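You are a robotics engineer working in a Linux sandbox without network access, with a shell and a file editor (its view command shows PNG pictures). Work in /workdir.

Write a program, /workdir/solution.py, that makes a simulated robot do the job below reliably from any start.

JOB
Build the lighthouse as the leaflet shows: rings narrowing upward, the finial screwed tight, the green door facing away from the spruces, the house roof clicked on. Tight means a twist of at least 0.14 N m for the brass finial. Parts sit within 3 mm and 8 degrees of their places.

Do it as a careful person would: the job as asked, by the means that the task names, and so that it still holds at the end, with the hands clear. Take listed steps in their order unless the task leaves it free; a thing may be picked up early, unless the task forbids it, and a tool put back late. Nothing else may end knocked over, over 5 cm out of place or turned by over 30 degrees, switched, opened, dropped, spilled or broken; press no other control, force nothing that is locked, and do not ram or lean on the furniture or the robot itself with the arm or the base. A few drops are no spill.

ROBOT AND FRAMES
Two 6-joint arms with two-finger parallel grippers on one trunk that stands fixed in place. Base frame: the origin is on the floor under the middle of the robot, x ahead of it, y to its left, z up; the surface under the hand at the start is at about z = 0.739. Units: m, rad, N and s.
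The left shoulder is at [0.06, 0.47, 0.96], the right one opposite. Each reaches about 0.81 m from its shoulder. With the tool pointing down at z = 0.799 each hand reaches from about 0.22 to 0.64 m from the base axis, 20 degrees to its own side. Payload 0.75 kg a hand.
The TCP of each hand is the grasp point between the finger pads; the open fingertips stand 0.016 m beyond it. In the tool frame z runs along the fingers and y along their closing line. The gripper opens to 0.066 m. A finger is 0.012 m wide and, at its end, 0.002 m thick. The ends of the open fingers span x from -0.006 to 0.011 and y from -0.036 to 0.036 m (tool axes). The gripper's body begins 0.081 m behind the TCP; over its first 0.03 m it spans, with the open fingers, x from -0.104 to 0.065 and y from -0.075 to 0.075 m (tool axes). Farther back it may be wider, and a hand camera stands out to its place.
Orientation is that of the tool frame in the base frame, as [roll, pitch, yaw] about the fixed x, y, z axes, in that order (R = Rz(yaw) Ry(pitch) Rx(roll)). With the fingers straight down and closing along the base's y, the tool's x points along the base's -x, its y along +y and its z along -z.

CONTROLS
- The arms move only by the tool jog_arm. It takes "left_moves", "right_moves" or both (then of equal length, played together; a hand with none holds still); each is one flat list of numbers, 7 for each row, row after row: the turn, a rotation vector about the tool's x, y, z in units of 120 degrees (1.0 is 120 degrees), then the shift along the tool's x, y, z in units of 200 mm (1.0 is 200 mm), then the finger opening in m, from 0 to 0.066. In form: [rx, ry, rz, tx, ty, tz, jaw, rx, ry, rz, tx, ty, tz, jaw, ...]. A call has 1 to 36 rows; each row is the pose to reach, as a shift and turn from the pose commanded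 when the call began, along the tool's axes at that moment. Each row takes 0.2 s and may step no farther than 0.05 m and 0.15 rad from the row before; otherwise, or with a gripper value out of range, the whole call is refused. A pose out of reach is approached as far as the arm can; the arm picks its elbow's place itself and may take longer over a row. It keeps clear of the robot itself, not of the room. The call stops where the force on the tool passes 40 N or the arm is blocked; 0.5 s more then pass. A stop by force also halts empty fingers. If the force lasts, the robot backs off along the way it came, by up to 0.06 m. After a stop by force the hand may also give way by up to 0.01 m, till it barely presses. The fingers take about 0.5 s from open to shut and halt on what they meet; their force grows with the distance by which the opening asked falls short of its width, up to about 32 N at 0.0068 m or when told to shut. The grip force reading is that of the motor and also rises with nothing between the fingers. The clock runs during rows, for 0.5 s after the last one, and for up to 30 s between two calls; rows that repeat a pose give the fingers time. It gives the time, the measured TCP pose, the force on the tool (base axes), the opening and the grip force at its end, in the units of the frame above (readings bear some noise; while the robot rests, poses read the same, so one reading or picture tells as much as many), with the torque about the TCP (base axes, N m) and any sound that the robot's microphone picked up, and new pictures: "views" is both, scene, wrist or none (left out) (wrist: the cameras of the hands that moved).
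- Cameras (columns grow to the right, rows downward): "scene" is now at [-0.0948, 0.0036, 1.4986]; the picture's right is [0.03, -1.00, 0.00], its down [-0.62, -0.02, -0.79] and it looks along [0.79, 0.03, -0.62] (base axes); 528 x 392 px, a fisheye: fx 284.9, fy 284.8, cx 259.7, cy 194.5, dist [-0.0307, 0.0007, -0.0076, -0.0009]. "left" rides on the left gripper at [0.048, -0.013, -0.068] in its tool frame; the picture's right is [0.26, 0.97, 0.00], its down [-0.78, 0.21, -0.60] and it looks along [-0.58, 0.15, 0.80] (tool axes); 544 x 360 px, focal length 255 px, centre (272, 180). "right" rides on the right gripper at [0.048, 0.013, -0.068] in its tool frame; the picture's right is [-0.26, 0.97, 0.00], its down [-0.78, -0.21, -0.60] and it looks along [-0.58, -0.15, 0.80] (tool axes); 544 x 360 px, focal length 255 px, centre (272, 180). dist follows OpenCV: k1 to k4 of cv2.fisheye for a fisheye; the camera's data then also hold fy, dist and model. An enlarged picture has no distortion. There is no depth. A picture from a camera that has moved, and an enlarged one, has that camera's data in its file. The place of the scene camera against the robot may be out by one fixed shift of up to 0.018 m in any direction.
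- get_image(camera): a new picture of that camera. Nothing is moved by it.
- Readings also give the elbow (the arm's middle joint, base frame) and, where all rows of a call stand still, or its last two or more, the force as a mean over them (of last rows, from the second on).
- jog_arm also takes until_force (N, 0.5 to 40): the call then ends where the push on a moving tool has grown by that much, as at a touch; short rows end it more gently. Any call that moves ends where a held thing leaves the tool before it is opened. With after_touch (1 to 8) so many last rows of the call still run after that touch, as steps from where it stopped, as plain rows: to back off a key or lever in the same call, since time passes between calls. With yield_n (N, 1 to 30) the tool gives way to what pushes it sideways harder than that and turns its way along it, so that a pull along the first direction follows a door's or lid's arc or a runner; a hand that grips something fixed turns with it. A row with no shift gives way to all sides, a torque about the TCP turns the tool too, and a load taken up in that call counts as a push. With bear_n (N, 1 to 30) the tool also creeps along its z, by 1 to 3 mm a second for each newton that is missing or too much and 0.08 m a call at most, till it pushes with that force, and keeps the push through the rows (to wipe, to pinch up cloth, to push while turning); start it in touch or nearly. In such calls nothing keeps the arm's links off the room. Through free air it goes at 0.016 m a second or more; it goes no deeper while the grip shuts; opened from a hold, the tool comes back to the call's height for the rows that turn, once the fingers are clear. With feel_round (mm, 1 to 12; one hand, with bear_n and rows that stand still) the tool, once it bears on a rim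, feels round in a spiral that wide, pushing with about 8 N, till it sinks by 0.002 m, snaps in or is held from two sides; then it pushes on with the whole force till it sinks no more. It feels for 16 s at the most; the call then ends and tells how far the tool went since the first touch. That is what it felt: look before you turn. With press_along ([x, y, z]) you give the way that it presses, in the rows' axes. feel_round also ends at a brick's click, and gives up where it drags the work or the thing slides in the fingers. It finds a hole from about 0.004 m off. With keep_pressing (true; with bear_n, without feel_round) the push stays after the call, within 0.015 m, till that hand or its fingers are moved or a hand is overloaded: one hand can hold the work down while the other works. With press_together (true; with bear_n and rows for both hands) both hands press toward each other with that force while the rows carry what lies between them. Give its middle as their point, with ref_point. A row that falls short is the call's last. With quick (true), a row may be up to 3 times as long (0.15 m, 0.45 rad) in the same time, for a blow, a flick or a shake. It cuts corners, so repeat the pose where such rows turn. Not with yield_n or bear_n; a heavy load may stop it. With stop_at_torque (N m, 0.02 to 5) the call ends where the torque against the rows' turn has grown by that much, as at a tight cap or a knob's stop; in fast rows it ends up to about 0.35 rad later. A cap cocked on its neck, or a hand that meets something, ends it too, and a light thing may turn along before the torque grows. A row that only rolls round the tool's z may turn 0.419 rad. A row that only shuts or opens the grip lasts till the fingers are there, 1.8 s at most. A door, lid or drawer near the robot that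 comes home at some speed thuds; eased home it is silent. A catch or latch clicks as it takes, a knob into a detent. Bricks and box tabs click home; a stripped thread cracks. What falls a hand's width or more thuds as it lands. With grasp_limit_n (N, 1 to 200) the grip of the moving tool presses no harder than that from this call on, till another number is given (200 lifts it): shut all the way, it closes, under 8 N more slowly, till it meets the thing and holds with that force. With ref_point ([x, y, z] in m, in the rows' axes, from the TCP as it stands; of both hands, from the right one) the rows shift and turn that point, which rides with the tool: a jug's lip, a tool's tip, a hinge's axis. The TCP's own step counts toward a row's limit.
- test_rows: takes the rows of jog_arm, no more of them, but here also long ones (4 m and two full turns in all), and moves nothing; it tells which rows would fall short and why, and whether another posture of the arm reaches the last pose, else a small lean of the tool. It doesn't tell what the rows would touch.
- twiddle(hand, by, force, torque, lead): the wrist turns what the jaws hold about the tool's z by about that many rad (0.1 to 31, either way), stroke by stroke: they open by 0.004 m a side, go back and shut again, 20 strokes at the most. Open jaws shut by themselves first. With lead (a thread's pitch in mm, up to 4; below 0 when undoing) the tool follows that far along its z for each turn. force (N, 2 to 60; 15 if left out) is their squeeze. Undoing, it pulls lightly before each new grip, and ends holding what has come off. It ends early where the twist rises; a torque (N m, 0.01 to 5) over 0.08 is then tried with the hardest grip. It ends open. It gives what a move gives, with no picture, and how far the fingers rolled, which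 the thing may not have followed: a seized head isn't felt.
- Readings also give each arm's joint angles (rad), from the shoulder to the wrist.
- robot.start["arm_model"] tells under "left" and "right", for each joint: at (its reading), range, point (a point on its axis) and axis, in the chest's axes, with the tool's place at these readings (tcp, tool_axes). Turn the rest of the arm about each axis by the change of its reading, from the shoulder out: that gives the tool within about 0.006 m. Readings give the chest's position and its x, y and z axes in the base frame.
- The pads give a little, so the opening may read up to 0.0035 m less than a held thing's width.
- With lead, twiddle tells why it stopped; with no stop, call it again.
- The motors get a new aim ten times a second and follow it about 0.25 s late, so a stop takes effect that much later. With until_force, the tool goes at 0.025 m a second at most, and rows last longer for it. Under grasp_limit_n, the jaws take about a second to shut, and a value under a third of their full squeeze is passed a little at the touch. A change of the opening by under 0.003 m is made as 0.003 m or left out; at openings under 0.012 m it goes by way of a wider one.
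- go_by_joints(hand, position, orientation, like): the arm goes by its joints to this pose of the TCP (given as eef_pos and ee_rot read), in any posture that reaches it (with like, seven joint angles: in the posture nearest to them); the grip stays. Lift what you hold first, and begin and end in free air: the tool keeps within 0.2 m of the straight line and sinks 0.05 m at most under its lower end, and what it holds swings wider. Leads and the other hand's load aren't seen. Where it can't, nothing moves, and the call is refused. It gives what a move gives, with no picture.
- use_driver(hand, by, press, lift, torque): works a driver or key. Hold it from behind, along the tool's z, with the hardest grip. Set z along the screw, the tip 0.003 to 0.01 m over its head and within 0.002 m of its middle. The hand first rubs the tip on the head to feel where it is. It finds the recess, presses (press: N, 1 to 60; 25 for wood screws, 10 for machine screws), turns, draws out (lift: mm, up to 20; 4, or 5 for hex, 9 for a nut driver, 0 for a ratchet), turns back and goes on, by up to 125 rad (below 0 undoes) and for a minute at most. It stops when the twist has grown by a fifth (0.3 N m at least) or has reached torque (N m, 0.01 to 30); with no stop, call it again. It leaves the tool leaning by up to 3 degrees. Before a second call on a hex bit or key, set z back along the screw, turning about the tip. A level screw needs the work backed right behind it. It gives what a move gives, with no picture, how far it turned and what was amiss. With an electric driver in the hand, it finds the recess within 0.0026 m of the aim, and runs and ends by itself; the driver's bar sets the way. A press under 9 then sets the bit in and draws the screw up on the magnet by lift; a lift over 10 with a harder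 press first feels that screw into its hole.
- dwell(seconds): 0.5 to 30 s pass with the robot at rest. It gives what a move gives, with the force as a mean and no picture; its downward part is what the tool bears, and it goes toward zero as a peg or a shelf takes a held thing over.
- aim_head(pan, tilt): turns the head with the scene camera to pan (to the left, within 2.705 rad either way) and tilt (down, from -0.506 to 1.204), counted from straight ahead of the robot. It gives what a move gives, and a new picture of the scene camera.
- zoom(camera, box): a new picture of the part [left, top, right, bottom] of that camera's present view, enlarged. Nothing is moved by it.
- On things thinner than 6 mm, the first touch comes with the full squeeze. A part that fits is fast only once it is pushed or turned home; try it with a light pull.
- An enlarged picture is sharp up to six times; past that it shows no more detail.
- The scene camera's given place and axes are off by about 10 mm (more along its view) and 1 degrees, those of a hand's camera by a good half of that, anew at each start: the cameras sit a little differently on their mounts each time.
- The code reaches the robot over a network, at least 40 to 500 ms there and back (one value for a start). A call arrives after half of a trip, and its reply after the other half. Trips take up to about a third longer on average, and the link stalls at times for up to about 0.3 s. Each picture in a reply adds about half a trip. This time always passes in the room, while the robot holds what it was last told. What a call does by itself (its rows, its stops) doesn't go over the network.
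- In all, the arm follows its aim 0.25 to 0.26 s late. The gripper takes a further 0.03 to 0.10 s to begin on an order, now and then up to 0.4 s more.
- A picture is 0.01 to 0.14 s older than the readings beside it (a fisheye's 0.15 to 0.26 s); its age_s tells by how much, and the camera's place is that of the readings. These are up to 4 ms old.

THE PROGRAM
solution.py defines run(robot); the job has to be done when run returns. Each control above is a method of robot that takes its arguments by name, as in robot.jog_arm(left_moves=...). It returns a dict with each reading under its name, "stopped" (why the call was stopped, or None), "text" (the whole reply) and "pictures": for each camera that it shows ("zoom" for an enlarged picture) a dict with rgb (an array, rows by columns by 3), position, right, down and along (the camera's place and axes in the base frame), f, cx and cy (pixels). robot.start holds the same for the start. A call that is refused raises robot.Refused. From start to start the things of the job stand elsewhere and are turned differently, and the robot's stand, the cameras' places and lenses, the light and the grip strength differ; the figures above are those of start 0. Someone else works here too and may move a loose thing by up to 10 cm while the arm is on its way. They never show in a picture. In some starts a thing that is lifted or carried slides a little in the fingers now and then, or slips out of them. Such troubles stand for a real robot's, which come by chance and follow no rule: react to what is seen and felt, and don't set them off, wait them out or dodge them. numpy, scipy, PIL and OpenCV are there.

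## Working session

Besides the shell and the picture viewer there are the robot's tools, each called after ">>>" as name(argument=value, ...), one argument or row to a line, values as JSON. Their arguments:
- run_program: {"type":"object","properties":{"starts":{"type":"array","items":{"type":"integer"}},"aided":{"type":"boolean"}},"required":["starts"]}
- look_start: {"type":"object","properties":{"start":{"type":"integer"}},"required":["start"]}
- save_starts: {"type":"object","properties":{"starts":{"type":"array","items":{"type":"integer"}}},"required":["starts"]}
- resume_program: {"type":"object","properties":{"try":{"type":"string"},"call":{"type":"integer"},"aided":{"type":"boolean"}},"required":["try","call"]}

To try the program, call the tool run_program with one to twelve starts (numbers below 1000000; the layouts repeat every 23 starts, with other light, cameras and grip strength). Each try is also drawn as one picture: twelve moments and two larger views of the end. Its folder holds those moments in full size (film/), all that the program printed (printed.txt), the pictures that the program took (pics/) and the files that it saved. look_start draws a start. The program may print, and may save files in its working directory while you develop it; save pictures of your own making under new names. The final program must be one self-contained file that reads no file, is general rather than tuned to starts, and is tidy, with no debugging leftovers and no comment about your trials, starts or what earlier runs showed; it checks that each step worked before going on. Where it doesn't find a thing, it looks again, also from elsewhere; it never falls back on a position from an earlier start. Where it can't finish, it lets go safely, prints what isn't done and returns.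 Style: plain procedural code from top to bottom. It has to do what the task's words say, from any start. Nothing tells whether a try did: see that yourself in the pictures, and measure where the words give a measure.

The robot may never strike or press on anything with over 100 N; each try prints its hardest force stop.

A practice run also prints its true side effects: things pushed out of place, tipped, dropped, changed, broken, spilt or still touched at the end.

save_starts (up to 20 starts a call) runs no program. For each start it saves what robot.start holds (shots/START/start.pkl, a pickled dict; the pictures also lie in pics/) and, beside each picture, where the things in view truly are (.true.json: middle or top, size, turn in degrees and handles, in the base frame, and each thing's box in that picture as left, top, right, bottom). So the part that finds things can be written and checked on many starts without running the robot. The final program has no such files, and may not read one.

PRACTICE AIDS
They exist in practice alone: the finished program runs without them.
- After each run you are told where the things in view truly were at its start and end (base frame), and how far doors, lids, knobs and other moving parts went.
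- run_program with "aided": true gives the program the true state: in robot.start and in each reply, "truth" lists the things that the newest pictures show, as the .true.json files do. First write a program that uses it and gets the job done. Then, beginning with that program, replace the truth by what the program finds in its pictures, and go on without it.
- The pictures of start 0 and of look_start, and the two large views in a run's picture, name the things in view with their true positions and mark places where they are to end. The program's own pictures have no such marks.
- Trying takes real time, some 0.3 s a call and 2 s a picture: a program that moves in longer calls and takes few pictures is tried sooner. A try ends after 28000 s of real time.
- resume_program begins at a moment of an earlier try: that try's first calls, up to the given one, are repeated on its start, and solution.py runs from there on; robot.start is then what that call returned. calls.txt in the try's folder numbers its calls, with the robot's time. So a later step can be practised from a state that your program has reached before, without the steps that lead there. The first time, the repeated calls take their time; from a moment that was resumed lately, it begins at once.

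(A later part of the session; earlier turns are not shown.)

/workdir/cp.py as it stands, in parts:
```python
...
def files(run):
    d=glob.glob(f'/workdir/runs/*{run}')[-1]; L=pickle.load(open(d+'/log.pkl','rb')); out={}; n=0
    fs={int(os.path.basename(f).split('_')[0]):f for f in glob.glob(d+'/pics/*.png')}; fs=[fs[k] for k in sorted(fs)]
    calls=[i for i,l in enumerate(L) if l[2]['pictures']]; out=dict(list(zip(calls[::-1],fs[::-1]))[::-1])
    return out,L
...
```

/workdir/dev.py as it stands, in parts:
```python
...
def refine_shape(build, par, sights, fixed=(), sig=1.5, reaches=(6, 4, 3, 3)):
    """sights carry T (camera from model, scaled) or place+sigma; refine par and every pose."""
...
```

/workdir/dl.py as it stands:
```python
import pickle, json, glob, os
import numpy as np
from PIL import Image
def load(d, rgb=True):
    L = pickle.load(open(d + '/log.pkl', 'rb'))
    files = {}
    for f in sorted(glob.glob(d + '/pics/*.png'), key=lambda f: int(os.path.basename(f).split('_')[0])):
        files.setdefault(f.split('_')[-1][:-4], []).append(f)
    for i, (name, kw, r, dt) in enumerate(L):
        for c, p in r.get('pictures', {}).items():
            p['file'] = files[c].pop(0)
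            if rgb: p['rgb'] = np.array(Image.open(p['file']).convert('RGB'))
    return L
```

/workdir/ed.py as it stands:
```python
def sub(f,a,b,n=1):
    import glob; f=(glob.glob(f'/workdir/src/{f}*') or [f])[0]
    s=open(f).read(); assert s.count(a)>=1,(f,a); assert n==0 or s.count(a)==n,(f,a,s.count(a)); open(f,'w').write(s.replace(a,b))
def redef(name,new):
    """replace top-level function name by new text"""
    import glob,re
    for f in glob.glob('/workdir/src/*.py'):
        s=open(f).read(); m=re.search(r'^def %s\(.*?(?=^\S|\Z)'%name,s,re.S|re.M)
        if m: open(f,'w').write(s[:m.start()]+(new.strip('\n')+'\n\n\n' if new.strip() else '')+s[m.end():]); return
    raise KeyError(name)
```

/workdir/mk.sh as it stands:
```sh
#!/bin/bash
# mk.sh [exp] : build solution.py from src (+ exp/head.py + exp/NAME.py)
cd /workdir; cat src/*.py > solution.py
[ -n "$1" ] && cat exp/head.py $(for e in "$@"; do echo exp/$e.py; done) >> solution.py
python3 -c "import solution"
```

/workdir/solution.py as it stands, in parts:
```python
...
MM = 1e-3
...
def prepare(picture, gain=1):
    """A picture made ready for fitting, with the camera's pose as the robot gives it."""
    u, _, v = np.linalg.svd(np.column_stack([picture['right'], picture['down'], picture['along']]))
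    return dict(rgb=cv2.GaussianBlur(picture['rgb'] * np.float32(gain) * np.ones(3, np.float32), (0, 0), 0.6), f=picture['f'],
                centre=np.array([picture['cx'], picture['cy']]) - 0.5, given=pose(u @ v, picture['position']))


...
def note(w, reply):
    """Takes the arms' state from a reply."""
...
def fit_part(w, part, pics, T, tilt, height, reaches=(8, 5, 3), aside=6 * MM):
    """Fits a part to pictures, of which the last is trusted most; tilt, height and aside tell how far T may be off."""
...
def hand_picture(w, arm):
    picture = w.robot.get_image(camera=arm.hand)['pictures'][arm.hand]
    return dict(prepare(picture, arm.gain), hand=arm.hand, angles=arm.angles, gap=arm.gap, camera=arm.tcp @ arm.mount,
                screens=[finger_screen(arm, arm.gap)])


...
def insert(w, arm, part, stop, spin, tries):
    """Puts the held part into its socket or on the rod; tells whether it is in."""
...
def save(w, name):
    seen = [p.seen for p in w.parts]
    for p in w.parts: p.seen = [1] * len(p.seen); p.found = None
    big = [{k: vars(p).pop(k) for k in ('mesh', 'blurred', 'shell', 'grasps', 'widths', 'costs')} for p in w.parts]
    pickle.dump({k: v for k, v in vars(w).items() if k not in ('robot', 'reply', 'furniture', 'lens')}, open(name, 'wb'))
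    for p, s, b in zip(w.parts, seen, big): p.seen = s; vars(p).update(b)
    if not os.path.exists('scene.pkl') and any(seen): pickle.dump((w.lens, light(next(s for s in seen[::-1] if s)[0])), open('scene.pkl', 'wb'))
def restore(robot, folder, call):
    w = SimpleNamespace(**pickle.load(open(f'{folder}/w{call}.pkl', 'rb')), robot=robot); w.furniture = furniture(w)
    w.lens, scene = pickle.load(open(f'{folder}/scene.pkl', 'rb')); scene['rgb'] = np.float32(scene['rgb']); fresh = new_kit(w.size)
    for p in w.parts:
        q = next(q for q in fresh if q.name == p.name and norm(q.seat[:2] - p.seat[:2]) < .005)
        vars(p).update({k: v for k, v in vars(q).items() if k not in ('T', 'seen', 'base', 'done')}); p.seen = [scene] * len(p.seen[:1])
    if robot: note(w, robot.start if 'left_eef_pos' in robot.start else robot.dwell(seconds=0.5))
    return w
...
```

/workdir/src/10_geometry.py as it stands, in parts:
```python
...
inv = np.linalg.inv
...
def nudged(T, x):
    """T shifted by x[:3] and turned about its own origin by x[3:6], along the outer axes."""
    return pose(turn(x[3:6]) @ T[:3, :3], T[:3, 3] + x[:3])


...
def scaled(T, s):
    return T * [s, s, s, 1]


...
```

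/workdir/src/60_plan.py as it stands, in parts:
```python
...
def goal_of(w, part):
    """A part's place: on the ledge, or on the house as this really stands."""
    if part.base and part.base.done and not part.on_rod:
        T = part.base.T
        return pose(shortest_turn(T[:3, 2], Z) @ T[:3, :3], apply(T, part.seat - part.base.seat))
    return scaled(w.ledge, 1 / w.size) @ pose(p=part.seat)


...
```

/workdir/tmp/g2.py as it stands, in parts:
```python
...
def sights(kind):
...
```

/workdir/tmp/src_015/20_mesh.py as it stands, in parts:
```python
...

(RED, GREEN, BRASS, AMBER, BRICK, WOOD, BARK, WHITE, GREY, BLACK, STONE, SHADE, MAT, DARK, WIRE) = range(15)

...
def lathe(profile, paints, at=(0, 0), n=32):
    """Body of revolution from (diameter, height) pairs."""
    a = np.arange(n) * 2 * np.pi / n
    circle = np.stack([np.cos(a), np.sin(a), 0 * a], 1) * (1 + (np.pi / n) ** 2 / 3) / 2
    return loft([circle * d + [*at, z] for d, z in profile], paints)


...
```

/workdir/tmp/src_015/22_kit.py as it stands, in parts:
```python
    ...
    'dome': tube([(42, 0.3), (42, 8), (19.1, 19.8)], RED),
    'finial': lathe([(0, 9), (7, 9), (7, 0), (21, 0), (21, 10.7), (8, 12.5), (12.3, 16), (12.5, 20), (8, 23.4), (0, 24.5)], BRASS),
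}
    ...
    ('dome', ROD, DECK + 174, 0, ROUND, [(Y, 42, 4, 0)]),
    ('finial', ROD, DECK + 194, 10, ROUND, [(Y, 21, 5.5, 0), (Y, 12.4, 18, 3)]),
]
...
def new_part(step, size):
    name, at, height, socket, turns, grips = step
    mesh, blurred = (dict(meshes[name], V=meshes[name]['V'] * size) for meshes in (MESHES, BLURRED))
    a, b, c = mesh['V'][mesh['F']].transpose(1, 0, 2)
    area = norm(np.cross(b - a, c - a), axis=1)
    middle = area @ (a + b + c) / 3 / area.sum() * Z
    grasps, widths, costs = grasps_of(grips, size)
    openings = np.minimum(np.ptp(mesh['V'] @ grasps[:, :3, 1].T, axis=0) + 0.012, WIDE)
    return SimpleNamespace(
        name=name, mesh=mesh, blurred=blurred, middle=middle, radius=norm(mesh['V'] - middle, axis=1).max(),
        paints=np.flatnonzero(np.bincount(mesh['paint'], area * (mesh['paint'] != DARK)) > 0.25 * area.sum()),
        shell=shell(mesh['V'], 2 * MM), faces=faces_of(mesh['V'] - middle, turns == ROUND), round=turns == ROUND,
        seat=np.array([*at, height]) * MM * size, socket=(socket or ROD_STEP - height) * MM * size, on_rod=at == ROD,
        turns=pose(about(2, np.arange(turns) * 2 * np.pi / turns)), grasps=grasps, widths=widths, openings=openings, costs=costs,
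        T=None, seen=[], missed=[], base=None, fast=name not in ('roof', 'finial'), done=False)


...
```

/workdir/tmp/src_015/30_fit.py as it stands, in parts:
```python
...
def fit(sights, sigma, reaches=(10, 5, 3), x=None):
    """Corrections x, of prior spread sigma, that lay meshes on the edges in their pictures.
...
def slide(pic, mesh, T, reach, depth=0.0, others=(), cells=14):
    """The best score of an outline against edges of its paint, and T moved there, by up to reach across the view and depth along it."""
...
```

```bash
cd /workdir && cat rp.py cp.py; grep -h -B3 -A1 "grip 0.0 ()" runs/016_start*/trace.txt | cut -c1-150 | grep -v "^--" | head -70; grep -h -e "=====" -e "grip 0.0 ()" runs/014_start*/trace.txt | cut -c1-60 | head -70
```

```text
from dev import *
cv2.setNumThreads(1)
class Replay:
    class Refused(Exception): pass
    def __init__(s, d):
        s.L = load(d, False); s.k = 0; s.start = s.get()
    def get(s):
        r = s.L[s.k][2]
        for p in r['pictures'].values(): p['rgb'] = np.array(Image.open(p['file']).convert('RGB'))
        return r
    def __getattr__(s, name):
        def f(**kw):
            if name == 'jog_arm' and s.L[s.k + 1][0] != name: return s.last
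            s.k += 1
            while s.L[s.k][0] != name: s.k += 1
            while name == 'jog_arm' and s.L[s.k + 1][0] == name: s.k += 1
            r = s.get()
            if 'left_eef_pos' in r: s.last = r
            return r
        return f
import sys,glob,os,cv2,numpy as np,pickle
# cp.py RUN cols width call|a:b[h] ... : raw pictures of these calls (h: hand cameras only) -> tmp/a.png
def files(run):
    d=glob.glob(f'/workdir/runs/*{run}')[-1]; L=pickle.load(open(d+'/log.pkl','rb')); out={}; n=0
    fs={int(os.path.basename(f).split('_')[0]):f for f in glob.glob(d+'/pics/*.png')}; fs=[fs[k] for k in sorted(fs)]
    calls=[i for i,l in enumerate(L) if l[2]['pictures']]; out=dict(list(zip(calls[::-1],fs[::-1]))[::-1])
    return out,L
if __name__=='__main__':
    F,L=files(sys.argv[1]); cols,W=int(sys.argv[2]),int(sys.argv[3]); sel=[]
    for a in sys.argv[4:]:
        if ':' in a: lo,hi=map(int,a.rstrip('h').split(':')); sel+=[i for i in F if lo<=i<=hi and not (a[-1]=='h' and 'zoom' in F[i])]
        else: sel.append(int(a))
    H=W*360//544; ims=[]
    for i in sel:
        im=cv2.imread(F[i]); k=min(W/im.shape[1],H/im.shape[0]); im=cv2.resize(im,(int(im.shape[1]*k),int(im.shape[0]*k)),interpolation=cv2.INTER_AREA); c=np.zeros((H,W,3),np.uint8); c[:im.shape[0],:im.shape[1]]=im[:H,:W]
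        cv2.putText(c,f'{i} '+os.path.basename(F[i])[:-4],(3,14),0,.45,(0,255,255),1); ims.append(c)
    ims+=[ims[0]*0]*(-len(ims)%cols); cv2.imwrite('/workdir/tmp/a.png',np.vstack([np.hstack(ims[i:i+cols]) for i in range(0,len(ims),cols)]))
83 found dome [639.3 275.1 751.4] tilt 0 0.97
83 found finial [ 422.1 -272.7  752.1] tilt 0 0.83
83 tow right [-105.  120.    0.] [ 0.  -0.  40.6] over 2.19>0.46
101 grip 0.0 () gap 9.0 off [-0.5 -0.2 -0.2] F [-3.5 -4.8  2.1]
102 let go [ 12.3 -15.1 -13.6] rot [-0.7  0.6 -1.8] F [10.1  1.8 -1. ] M [-0.04, -0.15, -0.18] roll 0.008 gap 9.2 grip 31.8
119 PRINT ledge moved 179.5
130 towed off by [21.8 -3.9  0. ] [-0.   0.  -4.3] [0.572, 0.685]
130 tow left [-30.   0.  -0.] [ 0.  -0.   4.4] over 0.69>0.40
137 grip 0.0 () gap 9.0 off [ 0.1 -0.   1.4] F [-2.   2.5  2.8]
138 let go [12.5 10.  -0.5] rot [ 0.3 -0.3  1.7] F [13.2 -0.6 -4.4] M [-0.09, -0.01, -0.13] roll -0.095 gap 7.0 grip 32.5
157 plan finial 2.0  g0.3r-45>-45G0
160 inspect [ 0.7 -1.7  0.6] [ 0.   0.  -5.1] 0.88 tilt 0
160 plan finial 1.9  g0.3r-45>-45G0
167 grip 0.0 () gap 19.0 off [-0.4  0.3  0.6] F [0.6 0.6 2. ]
168   on 15.0 [ 420.5 -270.3  785.6] lag -2.5 F [ 2.9  3.3 -2.7]
86 found finial [ 376.6 -280.1  735.3] tilt 0 0.84
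86 tow left [-240.   45.    0.] [ -0.    0.  -56.6] over 3.51>0.14
88 ledge moved 1.0
93 grip 0.0 () gap 8.8 off [-0.4  0.1  0.6] F [-2.9  2.9  0.7]
95 let go [  6.9   8.1 -11.5] rot [0.6 0.5 1.3] F [ 8.9 -2.  -9.7] M [-1.05, 0.6, 0.2] roll -0.060 gap 5.5 grip 32.9
112 PRINT ledge moved 265.9
123 towed off by [12.  16.9 -0. ] [ 0. -0. 23.] [0.507, 0.566]
123 tow left [  0. -75.  -0.] [-0.  -0.  17.3] over 0.31>0.08
130 grip 0.0 () gap 9.0 off [ 0.4 -0.7  0.8] F [-2.5  2.7  1.2]
131 let go [-0.4  6.8 -8.5] rot [ 1.  1. -0.] F [-4.6 12.7 -0.7] M [-0.95, 0.68, 0.07] roll 0.100 gap 5.1 grip 33.4
159 plan finial 1.3  g0.5r-0>nanG0
161 inspect [1.4 1.4 0.2] [-0.   0.   0.5] 0.74 tilt 0
161 plan finial 1.3  g0.5r-0>nanG0
168 grip 0.0 () gap 18.9 off [0.2 0.3 0.1] F [-2.4 -1.8  1.2]
169   on 15.0 [ 380.7 -276.7  767.3] lag -1.5 F [ 0.2  0.4 -2.6]
360 plan finial 3.1  g0.5r-21>105G0
362 inspect [0.  0.2 0.5] [-0.5 -0.1  0.1] 0.92 tilt 115
362 plan finial 3.4  g0.1r-20>105G0
368 grip 0.0 () gap 19.6 off [-1.2 -0.  -0.8] F [-2.6 -3.   1. ]
369   on 15.0 [  67.   -14.9 -174.3] lag -0.5 F [ 0.7  1.2 -3.1]
85 found dome [634.8 322.8 754.2] tilt 0 0.97
85 found finial [ 449.8 -389.   754.7] tilt 0 0.85
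85 tow left [-150.  -15.    0.] [-0.  -0.  48.4] over 1.28>0.02
92 grip 0.0 () gap 7.4 off [-1.9  0.6  0.6] F [-0.6  0.8  1.1]
94 let go [15.8 14.9  0.1] rot [ 0.9 -0.5  2.1] F [ 5.2 12.6  4.1] M [0.06, -0.01, -0.03] roll -0.053 gap 7.4 grip 33.2
111 PRINT ledge moved 167.3
122 towed off by [44.2 14.9 -0. ] [-0.   0.  23.3] [0.535, 0.661]
122 tow right [-120. -120.    0.] [ 0.   0.  48.8] over 0.77>0.02
129 grip 0.0 () gap 7.6 off [-0.7  0.8  1.3] F [-1.5 -0.5  0.9]
131 let go [10.5 -0.7 -2.4] rot [ 0.5 -1.1 -1.4] F [12.   8.2 -5.8] M [-0.02, -0.13, 0.01] roll 0.077 gap 6.6 grip 32.7
159 plan finial 1.2  g0.5r-0>nanG0
161 inspect [-1.1 -0.7  3. ] [  0.   -0.  -15.8] 0.75 tilt 0
161 plan finial 0.9  g0.1r-0>nanG0
167 grip 0.0 () gap 20.2 off [ 0.2 -0.   0.8] F [-1.   0.1  4.3]
168   on 15.0 [ 452.4 -389.2  788.4] lag -0.8 F [-0.2 -0.1 -3. ]
84 found dome [573.2 294.2 754.5] tilt 0 0.96
84 found finial [ 409.2 -377.7  749. ] tilt 90 0.84
84 tow left [-135.   -0.    0.] [-0.   0.  41.8] over 1.14>0.00
91 grip 0.0 () gap 8.9 off [-0.3 -0.2 -0.7] F [-3.6  3.3  2.4]
92 let go [ 7.3  6.1 -2.7] rot [ 0.3 -0.2  1.1] F [3.7 6.5 0.1] M [-0.16, -0.04, -0.05] roll 0.096 gap 9.2 grip 30.2
120 towed off by [61.1 59.5 -0. ] [ 0. -0. 10.] [0.52, 0.703]
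120 tow right [-135. -150.   -0.] [ 0.  -0.  59.2] over 0.71>0.01
122 ledge moved 0.8
127 grip 0.0 () gap 9.2 off [ 1.3 -0.5  0.7] F [-5.2 -7.   3.6]
129 let go [ 7.9 -1.6 -5. ] rot [ 0.  -0.3 -1.5] F [11.7  9.4 -5.3] M [0.0, -0.17, -0.2] roll -0.012 gap 9.2 grip 29.8
157 plan finial 2.0  g0.1r3>90G0
159 inspect [-0.1  1.   0.9] [5.  0.2 0.5] 0.92 tilt 90
159 plan finial 2.0  g0.1r2>90G0
165 grip 0.0 () gap 18.9 off [-0.3  0.4 -0.3] F [0.3 0.4 1.8]
166   on 15.0 [ 405.9 -377.1  775.2] lag -0.8 F [-0.3  0.4 -3.8]
85 ===== spruce 177s
93 grip 0.0 () gap 25.1 off [-0.9  0.1  0.9] F [-3.3 -0.3  1
128 ===== spruce 261s
136 grip 0.0 () gap 24.8 off [-1.   0.1  0.4] F [-5.5 -2.1  
171 ===== spruce 336s
179 grip 0.0 () gap 25.1 off [-0.5  0.6 -0.5] F [-3.4 -1.3  
214 ===== house 413s
222 grip 0.0 () gap 36.6 off [ 0.4 -1.6  0.4] F [-3.5 -1.9  
251 ===== bell post 486s
259 grip 0.0 () gap 14.5 off [0.1 0.4 0.8] F [-3.3 -0.3  1. 
303 grip 0.0 () gap 13.9 off [0.5 0.9 0.4] F [-2.6  3.5  3.1
323 grip 0.0 () gap 15.5 off [-0.2 -1.2  0.8] F [0.5 0.1 0.9
399 grip 0.0 () gap 13.5 off [-0.5 -0.3 -0.4] F [-2.5 -3.1  
418 grip 0.0 () gap 15.8 off [-0.1 -1.1  0.5] F [-3.5  0.3  
443 ===== shed 993s
451 grip 0.0 () gap 27.1 off [0.2 0.  0.3] F [ 0.2 -0.2  1.2
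538 grip 0.0 () gap 24.1 off [0.5 0.  0.9] F [-1.5 -3.   1. 
575 ===== roof 1240s
583 grip 0.0 () gap 53.5 off [0.  0.2 1. ] F [1.5 0.8 3.4]
607 ===== chimney 1306s
615 grip 0.0 () gap 10.2 off [-1.   0.2  0.1] F [0.9 0.2 1.4
696 grip 0.0 () gap 10.2 off [ 1.5 -0.1  2.5] F [-4.  -0.8  
789 grip 0.0 () gap 10.2 off [-0.5  0.8 -0.4] F [0.9 0.1 4.8
875 grip 0.0 () gap 10.2 off [-2.9 -0.7 -3.2] F [-5.8 -1.2  
899 ===== plinth 1861s
907 grip 0.0 () gap 53.1 off [1.8 0.4 0.8] F [ 2.5 -0.7  6.4
941 ===== large red ring 1942s
1065 ===== large white ring 2146s
1073 grip 0.0 () gap 45.9 off [0.2 0.1 0.8] F [ 2.1 -0.9  4.
1132 ===== medium red ring 2295s
1140 grip 0.0 () gap 43.6 off [0.1 1.8 0.4] F [-4.   2.9  2.
1186 grip 0.0 () gap 42.9 off [2.  0.6 1.3] F [-2.6  4.5  2.
1234 grip 0.0 () gap 43.2 off [ 0.  -0.2 -0.9] F [-1.6 -0.6 
1258 grip 0.0 () gap 43.6 off [-0.3 -0.6 -0.4] F [-0.6 -0.1 
1295 grip 0.0 () gap 42.9 off [-0.6  0.1  1.1] F [-3.2  2.  
1342 grip 0.0 () gap 43.9 off [-0.4  0.1  1.2] F [-0.8  0.4 
1395 ===== medium white ring 3380s
1403 grip 0.0 () gap 40.3 off [-1.5  0.1  0.3] F [-1.9  0.3 
1465 ===== small red ring 3584s
1589 ===== small white ring 4091s
1597 grip 0.0 () gap 36.0 off [-0.2  0.   0.5] F [-1.4  1.1 
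1646 ===== gallery 4315s
1654 grip 0.0 () gap 47.9 off [-3.9  3.6 -3.9] F [-0.7  0.1 
1800 ===== lens 4871s
1808 grip 0.0 () gap 22.8 off [-0.2  1.   0.3] F [-1.4 -0.5 
1949 ===== window 5612s
1957 grip 0.0 () gap 31.0 off [-0.2  0.3 -0.6] F [ 1.4 -0.2 
1977 grip 0.0 () gap 30.4 off [-0.4  0.2 -0.1] F [0.4 2.6 3.
2170 ===== dome 6724s
2180 grip 0.0 () gap 38.0 off [-1.4  0.2  0.2] F [-5.5  1.9 
2264 ===== finial 7070s
2272 grip 0.0 () gap 19.1 off [ 0.2 -0.3  0.8] F [-2.3 -2.1 
132 ===== spruce 236s
140 grip 0.0 () gap 24.8 off [-0.6  0.7  0.2] F [-7.  -3.7  
162 ===== bell post 294s
170 grip 0.0 () gap 15.1 off [2.6 0.8 2.6] F [-6.4  0.6  0.9
193 ===== spruce 358s
201 grip 0.0 () gap 24.8 off [-0.9 -0.8 -1. ] F [-6.  -2.8  
236 ===== house 429s
244 grip 0.0 () gap 36.5 off [-0.6  0.6  0.1] F [2.4 1.2 2.7
269 ===== spruce 503s
277 grip 0.0 () gap 24.8 off [-2.6  0.2 -1.8] F [-6.1 -2.3  
302 ===== shed 572s
310 grip 0.0 () gap 27.0 off [ 2.   2.1 -0.4] F [-5.1 -0.3  
333 ===== roof 633s
341 grip 0.0 () gap 53.5 off [-0.   0.4  0.2] F [-3.8 -1.3  
364 ===== chimney 694s
372 grip 0.0 () gap 10.3 off [-0.3 -1.  -0.1] F [0.7 0.2 3.8
412 ===== plinth 787s
423 grip 0.0 () gap 53.5 off [-0.3 -0.4 -0.5] F [ 0.8 -0.1  
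```

```bash
cd /workdir && cat > hp.py <<'E'
# hand picture of a call in a run: hp(run, call) -> w, arm, pic
import sys,glob,pickle,builtins
sys.path.insert(0,'/workdir')
from solution import *
import solution as S
from cp import files
from PIL import Image
P=builtins.print
S.tr=lambda *a:None
_c={}
def hp(run,call,wcall=None):
    d=glob.glob(f'/workdir/runs/*{run}')[-1]
    if run not in _c: _c[run]=files(run)
    F,L=_c[run]
    ws=sorted(int(f.split('/w')[-1][:-4]) for f in glob.glob(d+'/w[0-9]*.pkl'))
    w=restore(None,d,wcall if wcall is not None else max([k for k in ws if k<=call] or ws[:1]))
    k=call
    while 'left_eef_pos' not in L[k][2]: k-=1
    note(w,L[k][2]); (cam,p),=L[call][2]['pictures'].items(); p=dict(p,rgb=np.array(Image.open(F[call]).convert('RGB')))
    w.truth=L[call][2].get('truth')
    if cam=='zoom': return w,None,dict(prepare(p,w.gain),camera=w.head)
    arm=w.arms[cam]; w.robot=SimpleNamespace(get_image=lambda camera:dict(pictures={camera:p}))
    return w,arm,hand_picture(w,arm)
def crop(pic,uv,size=420,pad=14,marks=()):
    c=(uv.min(0)+uv.max(0))/2; half=(uv.max(0)-uv.min(0)).max()/2+pad; k=size/2/half; A=np.array([[k,0,size/2-k*c[0]],[0,k,size/2-k*c[1]]])
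    im=cv2.warpAffine(pic['rgb'],A,(size,size),flags=cv2.INTER_CUBIC).clip(0,255).astype(np.uint8)
    for p in marks:
        q=A@[*p,1]; cv2.circle(im,(int(q[0]*16),int(q[1]*16)),12,(255,0,255),-1,cv2.LINE_AA,4)
    return im
def sheet(ims,cols,name='/workdir/tmp/a.png'):
    ims=list(ims)+[ims[0]*0]*(-len(ims)%cols); Image.fromarray(np.vstack([np.hstack(ims[i:i+cols]) for i in range(0,len(ims),cols)])).save(name)
E
cat > tmp/f1.py <<'E'
import sys; sys.path.insert(0,'/workdir')
from hp import *
ims=[]
for run,call in (('016_start1',160),('016_start10',161),('016_start3',161),('016_start7',159),('016_start10',362),('016_start3',332),('016_start7',293),('016_start1',278)):
    F,L=files(run); call=min((c for c in F if 'zoom' not in F[c]),key=lambda c:abs(c-call))
    w,arm,pic=hp(run,call); part=w.parts[-1]
    if part.T is None: continue
    f=fit_part(w,part,[pic],part.T,0.1,4*MM,(20,12,8,5,3)); uv=f.sights[0]['line']['uv']
    P(run,call,f.support,(f.T-part.T)[:3,3]/MM)
    if len(uv): ims.append(crop(pic,uv,360,marks=uv[::2]))
sheet(ims,4)
E
python3 tmp/f1.py
```

```text
016_start1 160 0.865615474393936 [ 0.6 -0.7  1. ]
016_start10 161 0.7498868173604017 [ 2.3  1.4 -4.4]
016_start3 161 0.6986290580388768 [ 0.1 -0.8  5.5]
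016_start7 159 0.933930453120939 [-0.4  1.3  1.8]
016_start10 362 0.0 [0. 0. 0.]
016_start3 331 0.7134580089925245 [ -1.3 -10.8  -4.7]
016_start7 292 0.775382366740154 [ 8.3  0.9 -5.8]
016_start1 276 0.8558956051153783 [-0.4 -0.8  1. ]
```

View /workdir/tmp/a.png

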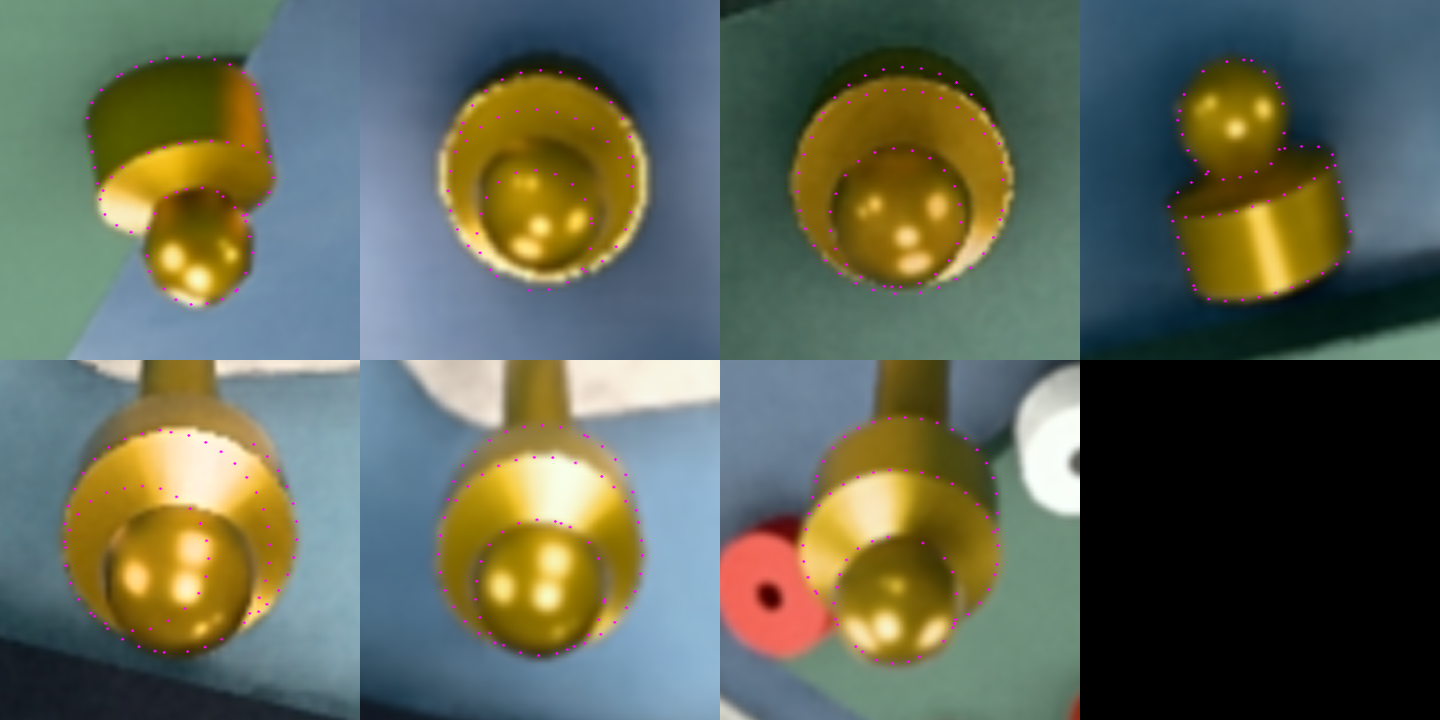

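```bash
cd /workdir && cat dev.py | head -80; grep -h inhand runs/016_start*/trace.txt | cut -c1-80 | head -30
```

```text
import glob, sys, time, pickle, json, os
from dl import *
for f in sorted(glob.glob('/workdir/src/*.py')): exec(compile(open(f).read(), f, 'exec'))
np.set_printoptions(linewidth=220, suppress=True, precision=2)
TRUE_S = np.array([0.974,0.981,1.006,1.0265,0.9547,1.0208,1.0129,0.9725,0.9552,1.0093,0.9785,1.0313])/1.0318
def draw(sights, size=400, crop=True, text=''):
    pic = sights[0]['pic']; uv = np.concatenate([s['line']['uv'] for s in sights] + [np.zeros((0, 2))])
    h, w = pic['rgb'].shape[:2]
    if crop and len(uv): c = (uv.min(0) + uv.max(0)) / 2; half = (uv.max(0) - uv.min(0)).max() / 2 + 12
    else: c = np.array([w, h]) / 2; half = w / 2
    k = size / 2 / half
    A = np.array([[k, 0, size / 2 - k * c[0]], [0, k, size / 2 - k * c[1]]])
    im = cv2.warpAffine(np.clip(pic['rgb'], 0, 255).astype(np.uint8), A, (size, size), flags=cv2.INTER_CUBIC)
    for s in sights:
        for p, hh in zip(s['line']['uv'], s.get('hit', np.ones(9999))):
            q = A @ [*p, 1]; cv2.circle(im, (int(q[0] * 16), int(q[1] * 16)), 10, (0, 255, 255) if hh > 0.5 else (255, 0, 255), -1, cv2.LINE_AA, 4)
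    cv2.putText(im, text, (3, 14), 0, 0.45, (255, 255, 0), 1, cv2.LINE_AA)
    return im
def sheet(ims, cols, out='tmp/a.png'):
    ims = list(ims) + [np.zeros_like(ims[0])] * (-len(ims) % cols)
    Image.fromarray(np.vstack([np.hstack(ims[i:i + cols]) for i in range(0, len(ims), cols)])).save(out)
def refine_shape(build, par, sights, fixed=(), sig=1.5, reaches=(6, 4, 3, 3)):
    """sights carry T (camera from model, scaled) or place+sigma; refine par and every pose."""
    keys = [k for k in par if k not in fixed]; p0 = dict(par)
    for reach in reaches:
        cache = {}
        H = np.eye(len(keys)) / sig**2; g = np.array([p0[k] - par[k] for k in keys]) / sig**2
        for s in sights:
            arg = s.get('arg', ())
            if arg not in cache:
                mesh = build(par, *arg); cache[arg] = mesh, [(build({**par, k: par[k] + 0.01}, *arg)['V'] - mesh['V']) / 0.01 for k in keys]
            mesh, dV = cache[arg]; s['mesh'] = mesh
            if 'sigma' not in s: s['place'] = lambda x, T=s['T']: nudged(T, x); s['x'] = None
            sigma = np.array(s.get('sigma', [0.02] * 3 + [0.2] * 3))
            x, _ = fit([s], sigma, (reach, reach), s.get('x')); s['x'] = x; s['T'] = T = s['place'](x)
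            if s['support'] < 0.2: continue
            gap, w, slope = match(s, T, reach * 0.4)
            a, b = mesh['edges'][s['line']['edge']].T; t = s['line']['t'][:, None]; pull = slope[:, [3, 7, 11]] @ T[:3, :3]
            Jp = np.stack([((d[a] * (1 - t) + d[b] * t) * pull).sum(1) for d in dV], 1); Jx = slope @ s['moves']
            A = Jx.T @ (Jx * w[:, None]) + np.diag(sigma ** -2); B = Jp.T @ (Jx * w[:, None])
            H += Jp.T @ (Jp * w[:, None]) - B @ inv(A) @ B.T; g += Jp.T @ (gap * w) - B @ inv(A) @ (Jx.T @ (gap * w) - x / sigma ** 2)
        for k, d in zip(keys, np.linalg.solve(H, g)): par[k] = float(par[k] + d)
    print(' '.join(f'{k}={par[k]:.2f}' + (f'(±{e:.1f})' if e > 0.4 else '') for k, e in zip(keys, np.sqrt(np.diag(inv(H))))), '| support', np.percentile([s['support'] for s in sights], [0, 20, 50, 100]))
def save_par(name, par):
    d = json.load(open('par.json')) if os.path.exists('par.json') else {}
    d[name] = par; json.dump(d, open('par.json', 'w'))
def true_ledge(L, st):
    tr = [t for t in L[0][2]['truth'] if t['name'] == 'granite ledge'][0]
    return scaled(pose(turn(Z * tr['yaw'] * DEG), [*tr['centre'][:2], tr['foot_top_z'][0]]), TRUE_S[st])
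def lock(pic, mesh, T0, reach, rolls=(0,), sig=(0.02, 0.1), others=()):
    best = None
    for roll in rolls:
        c = unit(apply(T0, mesh['V'].mean(0))); T = pose(turn(c * roll * DEG)) @ T0
        T = slide(pic, mesh, T, reach * T[2, 3] / pic['f'], 0, others)
        sg = dict(pic=pic, mesh=mesh, place=lambda x: nudged(T, x), others=others)
        x, _ = fit([sg], [sig[0]] * 3 + [sig[1]] * 3, (12, 8, 6, 4, 3)); sg['T'] = nudged(T, x)
        if best is None or sg['support'] > best['support']: best = sg
    return best
171 inhand [ 1.9  0.  -0.9] [ 0.2 -0.5 -0.2] 0.93
173 inhand [0. 0. 0.] [-0.   0.1  0. ] 0.94
172 inhand [ 3.1  0.6 -4.1] [ 2.3 -0.4  0. ] 0.79
174 inhand [ 0.2  0.  -0.7] [-0.9 -0.7 -0. ] 0.75
205 inhand [-0.1 -0.   0.2] [-0.  -0.2 -0. ] 0.76
207 inhand [-0.1  0.   0.1] [0.  0.4 0. ] 0.75
241 inhand [-0.  0. -1.] [ 0.1 -0.2 -0. ] 0.74
243 inhand [ 0.1  0.  -0.1] [-0.   0.3  0. ] 0.74
305 inhand [-0.1 -0.   0. ] [-0.4  0.3  0. ] 0.75
307 inhand [-0.   0.   0.1] [-0.2  0.2  0. ] 0.73
372 inhand [ 1.5  0.5 -0.6] [-0.2  1.3  0.8] 0.85
374 inhand [-0.1 -0.3  0.3] [-0.  -0.3  0. ] 0.85
171 inhand [-0.   0.4 -0.5] [ 0.5 -1.4 -0. ] 0.81
173 inhand [-0.1 -0.   0.1] [-0.1 -0.2 -0. ] 0.80
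169 inhand [0.8 0.1 0.5] [0.  6.9 0.6] 0.73
171 inhand [-0.1 -0.1  0.1] [ 0.1 -0.4  0.8] 0.77
```

```bash
cd /workdir && cat > tmp/f2.py <<'E'
import sys; sys.path.insert(0,'/workdir')
from hp import *
import dev
def build(p):
    a=np.linspace(-0.9,np.pi/2,9)
    return lathe([(0,9),(7,9),(7,0),(p['D'],0),(p['D'],p['h']),(p['B']*np.cos(-1.1),p['c']+p['B']/2*np.sin(-1.1))]+[(p['B']*np.cos(t)*(t<1.57),p['c']+p['B']/2*np.sin(t)) for t in a],BRASS)
par=dict(D=22,h=11,B=13,c=19.3)
sights=[]
for run,call,kind in (('016_start1',160,0),('016_start10',161,0),('016_start3',161,0),('016_start7',159,0),('016_start3',331,1),('016_start3',348,1),('016_start3',364,1),('016_start7',292,1),('016_start1',276,1),('016_start1',171,2),('016_start10',372,2),('016_start7',169,2),('016_start3',171,2),('016_start10',172,2)):
    F,L=files(run); call=min((c for c in F if 'zoom' not in F[c]),key=lambda c:abs(c-call))
    w,arm,pic=hp(run,call); part=w.parts[-1]; C=inv(pic['camera'])
    if kind==2:
        g=[g for g in part.grasps[:528:3]]; best=[]
        for G in g[1::2]:
            T=scaled(inv(arm.mount)@inv(G),w.size); sc,T=slide(pic,build(par),T,6*MM,6*MM,pic['screens'],6); best.append((sc,T))
        fs=[]
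        for _,T in sorted(best,key=lambda b:-b[0])[:8]:
            s=dict(pic=pic,mesh=build(par),others=pic['screens'],place=lambda x,T=T:nudged(T,x)); x=fit([s],[.004]*3+[.1]*3)[0]; fs.append((s['support'],nudged(T,x)))
        T=max(fs,key=lambda b:b[0])[1]; sights.append(dict(pic=pic,others=pic['screens'],place=lambda x,T=T:nudged(T,x),sigma=[.005]*3+[.05]*3,info=(run,call,kind,arm.mount,np.eye(4))))
    else:
        U=part.T if kind==0 else goal_of(w,part); T=scaled(U,w.size); T=pic['camera']@slide(pic,build(par),C@T,8*MM,0,pic['screens'])[1]
        sights.append(dict(pic=pic,others=pic['screens'],place=lambda x,T=T,C=C:C@nudged(T,x),sigma=[.006]*3+[.01 if T[2,2]>.8 else .1]*3,info=(run,call,kind,pic['camera'],U)))
for k in range(3): dev.refine_shape(build,par,sights,fixed=('D',),reaches=(5,3,3))
for s in sights: run,call,kind,C,U=s['info']; P(run,call,kind,round(s['support'],2),(C@s['T']-U)[:3,3]/MM)
sheet([crop(s['pic'],s['line']['uv'],290,marks=s['line']['uv'][::2]) for s in sights],5)
E
python3 tmp/f2.py
```

```text
h=10.92 B=13.56 c=18.47 | support [0.76 0.77 0.83 0.95]
h=10.98 B=13.61 c=18.57 | support [0.72 0.78 0.83 0.95]
h=10.99 B=13.61 c=18.60 | support [0.71 0.78 0.83 0.95]
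016_start1 160 0 0.87 [-1.27  2.71 -1.59]
016_start10 161 0 0.84 [0.24 1.29 0.61]
016_start3 161 0 0.75 [ 4.79 -2.43 -9.28]
016_start7 159 0 0.93 [ 1.36  0.79 -3.47]
016_start3 331 1 0.8 [-0.73 -0.58  0.18]
016_start3 348 1 0.78 [-0.86 -0.7   0.78]
016_start3 364 1 0.77 [-0.49 -0.7   1.23]
016_start7 292 1 0.8 [-0.85  1.   -1.69]
016_start1 276 1 0.84 [0.84 1.19 0.34]
016_start1 171 2 0.95 [11.29 -0.58 20.41]
016_start10 372 2 0.9 [-1.8  -0.25 12.57]
016_start7 169 2 0.71 [-2.07 -0.24  8.37]
016_start3 171 2 0.84 [ 1.2  -0.16 19.41]
016_start10 172 2 0.83 [ 4.81 -0.63 17.47]
```

View /workdir/tmp/a.png

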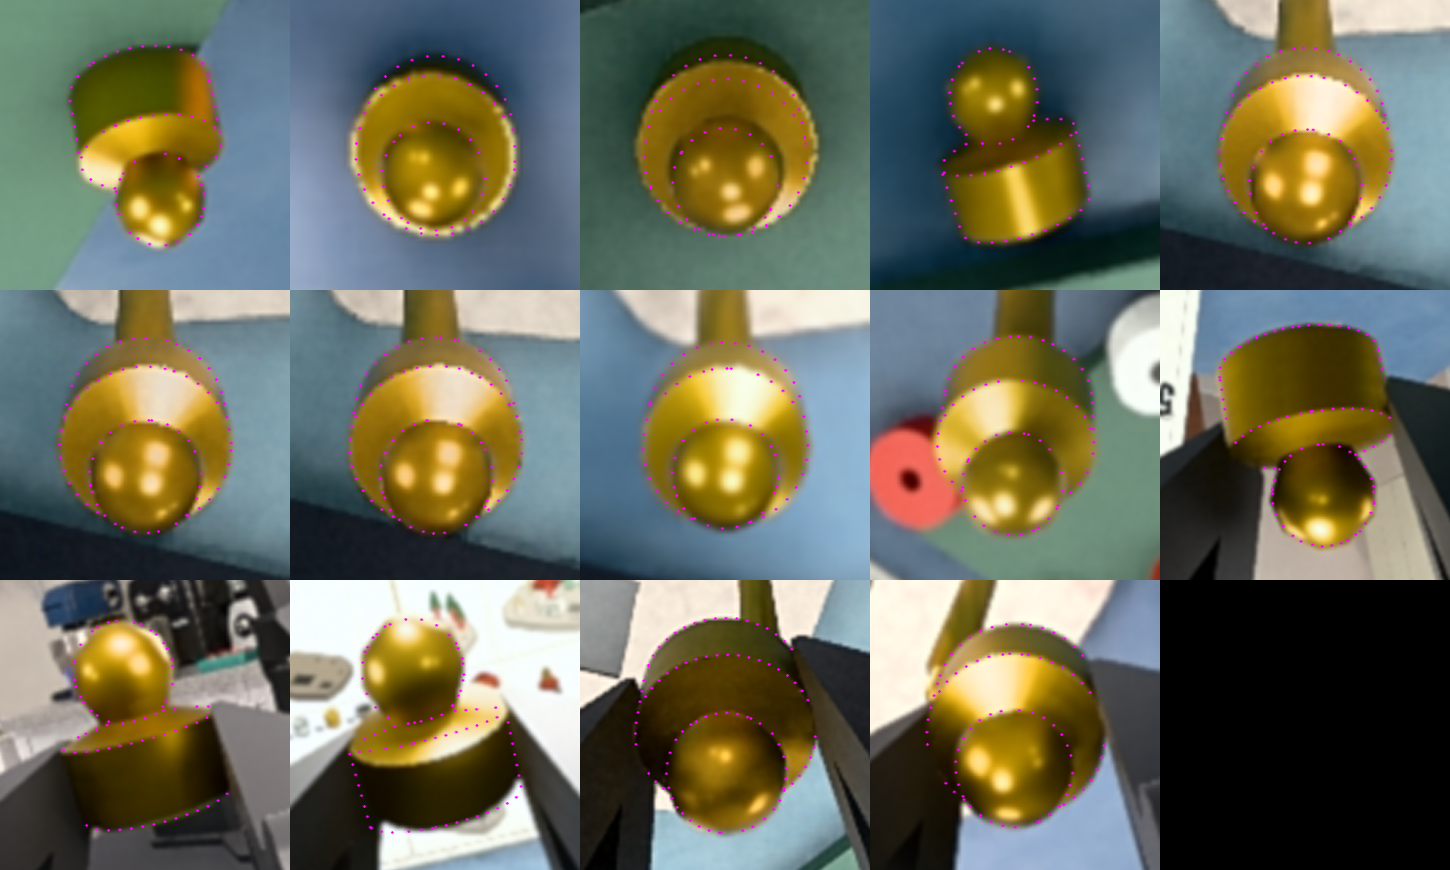

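```bash
cd /workdir && ls runs; for f in runs/01[2345]_start*/trace.txt; do awk '/=====/{n=$3" "$4} /grip 0.0 \(\)/{g=1; gap=$6} /inhand/{if(g){print n, "gap", gap, $0; g=0}}' $f; done | sed 's/[0-9]*s gap/gap/' | sort | cut -c1-110
```

```text
002_start0
003_start0
003_start1
003_start2
003_start6
004_start0
004_start1
004_start10
004_start11
004_start2
004_start3
004_start4
004_start5
004_start6
004_start7
004_start8
004_start9
005_start3
006_start3
006_start7
007_start0
007_start2
008_start0
008_start1
009_start1
010_start1
011_start1
012_start1
013_start1
014_start0
014_start7
015_start1
015_start11
015_start6
015_start8
016_start1
016_start10
016_start3
016_start7
bell post gap 13.5 403 inhand [1.1 0.1 1.1] [0.1 0.2 0.6] 0.85
bell post gap 13.9 308 inhand [-0.2  0.1 -0.4] [-0.1 -2.4  0.4] 0.87
bell post gap 14.5 263 inhand [ 0.2 -0.1 -1.6] [-0.1 -0.1  0. ] 0.73
bell post gap 15.1 174 inhand [-2.4 -0.1 -3. ] [ 0.3 -1.  -0.1] 0.79
bell post gap 15.5 327 inhand [ 1.1 -0.2 -1.9] [-0.3  0.3  0.3] 0.78
bell post gap 15.8 423 inhand [ 0.1  0.1 -0.4] [-1.   0.1  0.8] 0.75
chimney gap 10.2 619 inhand [-0.2 -0.4  2.7] [-0.7  1.4 -0.8] 0.81
chimney gap 10.2 700 inhand [-2.6 -0.6  0.9] [-0.4  1.3  0.5] 0.77
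chimney gap 10.2 793 inhand [-0.9 -0.4  3.7] [-0.7  1.3 -0.9] 0.79
chimney gap 10.2 879 inhand [ 1.8 -0.4  6.1] [-1.   1.7 -0.2] 0.81
chimney gap 10.3 376 inhand [-0.1 -0.2  2.2] [-1.   1.  -0.1] 0.90
dome gap 38.0 2184 inhand [ 1.2  0.3 -0.7] [ 0.1  0.4 -0.1] 0.71
finial gap 19.1 2276 inhand [-1.1 -0.  -0.7] [-0.5 -4.3  0.6] 0.80
finial gap 19.2 147 inhand [-0.  -0.2 -1.4] [ 0.3  0.  -0.3] 0.87
finial gap 19.8 98 inhand [-1.1  0.2 -0.5] [-0.3 -2.1  0.1] 0.89
finial gap 20.0 100 inhand [3.7 0.3 0.4] [-0.2 -1.5  0. ] 0.85
gallery gap 47.9 1658 inhand [7.  1.4 4.3] [-1.  -5.3  0.3] 0.71
house gap 36.5 249 inhand [ 0.5 -0.2  0.5] [ 0.8 -0.3  0.1] 0.76
house gap 36.6 226 inhand [-0.9 -0.1  0.2] [ 0.4 -0.1  0. ] 0.83
large red gap 47.5 463 inhand [1.5 0.4 2.5] [0.2 0.5 0.2] 0.86
large red gap 47.8 508 inhand [2.2 0.1 1.1] [ 0.3 -4.2 -0.3] 0.91
large white gap 45.9 1077 inhand [ 0.  -0.1 -0.4] [-0.   0.2 -0. ] 0.91
lens gap 22.8 1812 inhand [ 0.4 -0.   0.1] [ 0.3 -0.5 -0.3] 0.89
medium red gap 42.9 1191 inhand [13.5  0.1 -1.3] [-0.4 33.7 -1. ] 0.54
medium red gap 42.9 1300 inhand [ 0.7 -0.  -1.7] [-0.3 -0.4 -0.4] 0.92
medium red gap 43.2 1239 inhand [-0.6 -0.2  1.8] [-1.4 -0.3 -2.4] 0.71
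medium red gap 43.6 1144 inhand [-0.9 -0.1 -1.6] [-0.6 -0.8  0.6] 0.67
medium red gap 43.6 1262 inhand [ 0.8  0.3 -0.4] [-0.2 -0.5 -0.3] 0.92
medium red gap 43.9 1347 inhand [-1.6  0.5  7.3] [-0.6  6.6 -1.1] 0.80
medium white gap 40.3 1407 inhand [ 0.9  0.1 -0.4] [-0.4  0.  -0.7] 0.93
plinth gap 53.1 911 inhand [-0.5 -0.2 -1. ] [ 0.4 -0.8  0.4] 0.90
plinth gap 53.5 427 inhand [ 0.9  0.1 -0.9] [ 0.9 -0.6  0.9] 0.82
roof gap 53.5 345 inhand [-1.2 -0.1  0.2] [ 0.3 -0.7 -0. ] 0.85
roof gap 53.5 587 inhand [-0.1 -0.1 -0.3] [-0.   0.1  0.2] 0.88
shed gap 24.1 543 inhand [-0.8 -0.1 -0.4] [-0.   0.3 -0. ] 0.92
shed gap 27.0 314 inhand [-2.1 -0.1  0.4] [ 0.3 -1.1  0.1] 0.79
shed gap 27.1 455 inhand [-0.7 -0.2  0.5] [0.  0.3 0.1] 0.79
small white gap 36.0 1601 inhand [-0.8  0.2 -0.6] [-1.   0.3 -0. ] 0.86
spruce gap 24.8 140 inhand [ 0.5 -0.2 -0.7] [ 0.1  1.1 -0. ] 0.84
spruce gap 24.8 144 inhand [ 1.4 -0.2 -1.5] [-0.1  0.8  0. ] 0.76
spruce gap 24.8 205 inhand [ 0.9 -0.3  0.7] [ 0.2  1.3 -0.1] 0.80
spruce gap 24.8 281 inhand [ 2.8 -0.2  1.6] [ 0.1  1.1 -0. ] 0.78
spruce gap 25.1 183 inhand [-0.4 -0.3  0.3] [-0.5  0.9  0.1] 0.79
spruce gap 25.1 97 inhand [ 1.1 -0.3 -1.6] [-0.4  0.9  0.2] 0.84
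window gap 30.4 1981 inhand [ 0.9  0.1 -2.5] [ 0.4 -1.5 -0.5] 0.88
window gap 31.0 1962 inhand [ 1.1 -0.2  0. ] [-0.1  2.  -0.1] 0.60
```

```bash
cd /workdir && python3 - <<'E'
from ed import *
sub('20','SHADE, MAT, DARK, WIRE) = range(15)','SHADE, MAT, SHEEN, DARK, WIRE) = range(16)')
sub('25',"    DARK: [","    SHEEN: [(-0.4, 0.6), (-3.0, -0.3), (-3.0, 0.7)],\n    DARK: [")
sub('22',"lathe([(0, 9), (7, 9), (7, 0), (21, 0), (21, 10.7), (8, 12.5), (12.3, 16), (12.5, 20), (8, 23.4), (0, 24.5)], BRASS),",
"lathe([(0, 9), (7, 9), (7, 0), (22, 0), (22, 11), (7.5, 12.9), (11.6, 14.8), (13.8, 18.6), (11.9, 22.1), (6.9, 24.6),\n                     (0, 25.5)], [SHEEN] * 4 + [BRASS] * 6),")
sub('22',"area * (mesh['paint'] != DARK))","area * ~np.isin(mesh['paint'], (SHEEN, DARK)))")
sub('22',"[(Y, 21, 5.5, 0), (Y, 12.4, 18, 3)]","[(Y, 22, 5.5, 0), (Y, 13.6, 18.6, 3)]")
E
./mk.sh fin1; sed -n '/===== chimney/,/===== plinth/p' runs/014_start7/trace.txt | cut -c1-130 | head -40; python3 cp.py 014_start7 3 480 364:412
```

```text
364 ===== chimney 694s
364 plan chimney 0.5  g0.0r-7>-8G0
366 inspect [-1.   0.8  0.1] [0.  0.  0.4] 0.93 tilt 0
366 plan chimney 0.5  g0.0r-7>-8G0
372 grip 0.0 () gap 10.3 off [-0.3 -1.  -0.1] F [0.7 0.2 3.8]
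373   on 15.0 [ -20.8 -263.1  -31.3] lag 0.9 F [ 0.  -0.8 -2.7]
376 inhand [-0.1 -0.2  2.2] [-1.   1.  -0.1] 0.90
376 seat [-0.4  0.4 -0.3] [ 0.2 -0.2 -0.1] [(190, 0.87), (128, 0.75)]
378 inhand [-0.2 -0.1  0.5] [0.1 0.3 0. ] 0.87
378 seat [-0.4  0.5  0.3] [-0.2 -0.1  0. ] [(146, 0.87), (103, 0.75)]
378 enter q [0.9, 0.79, 1.02, 0.09, 1.21, -0.76] give 1.16
381   appr [0.3 0.9 3.3] aim [0. 0.] rot [ 0.2  0.1 -0. ] F [-0.4  0.9  1.9]
382   on -2.9 [0.5 0.8 0.1] lag 0.5 F [1.8 1.8 1.6]
383   on -2.9 [-0.4 -0.1 -3.1] lag 0.2 F [1.6 2.4 2.1]
384   on -5.8 [ 0.1  0.1 -8.3] lag 0.8 F [0.5 1.1 1.2]
385   on -5.8 [ -0.3  -0.3 -16.2] lag -1.3 F [0.5 0.5 1.5]
386   on -5.8 [  0.7   0.8 -16.3] lag 4.3 F [-0.6  0.3  5.3]
387   on -5.8 [  1.6   1.8 -16.3] lag 10.1 F [-0.8 -2.4  9.5]
388   on 6.5 [  1.    1.1 -16.2] lag 3.7 F [-0.9  0.1  0.7]
389 inhand [-1.1 -0.9  1.3] [ 2.5 -1.2  1.1] 0.86
389 sits False [2.  2.7 0.1] [ 1.8 -2.6 -1.3]
390   on 35.0 [-0.6 -0.5 11.2] lag -3.9 F [-0.5 -0.8 -1.6]
391 inhand [ 1.3  1.  -1.4] [-2.7  1.6 -0.8] 0.90
391 seat [-0.2 -0.8  0.2] [0.  0.1 0.2] [(148, 0.88), (109, 0.74)]
393 inhand [ 0.1  0.  -0.1] [-0.1  0.1 -0.3] 0.92
393 seat [-0.1 -0.9 -0.1] [0.  0.1 0.2] [(145, 0.87), (106, 0.75)]
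393 enter q [0.9, 0.77, 1.06, 0.1, 1.18, -0.77] give 1.15
396   appr [1.3 0.6 4.6] aim [0. 0.] rot [ 0.2 -0.2 -0.1] F [1.  1.8 1. ]
397   on -2.9 [-0.2  0.2  0.2] lag 0.6 F [1.3 0.9 1.8]
398   on -2.9 [-0.6 -0.1 -2.7] lag 0.5 F [1.1 2.7 1.5]
399   on -2.9 [-0.9  0.1 -5.1] lag 1.0 F [1.9 1.  0.9]
400   on -5.8 [-0.4  0.5 -9.8] lag 2.2 F [1.2 1.7 1.9]
401   on -5.8 [ -0.2   0.5 -15.8] lag 1.9 F [1.7 1.8 1.3]
402   on -5.8 [  0.6   1.4 -15.6] lag 7.9 F [-1.6 -1.3  7.5]
403   on -5.8 [  1.8   2.6 -15.9] lag 13.3 F [ 0.5 -1.3 13.5]
404   on 12.2 [  0.2   1.4 -15.2] lag 1.8 F [-0.3 -1.4 -2.2]
405 inhand [-0.6 -0.9  0.6] [2.3 0.5 1.9] 0.87
405 sits True [1.1 2.2 1.6] [-0.1 -2.1 -2.2]
406 grip 0.0223 () gap 22.1 off [-1.5 -0.5 -3.1] F [-1.1 -1.4 -1.8]
412 sits True [0.5 0.1 1.9] [-0.9  0.3  0.1]
```

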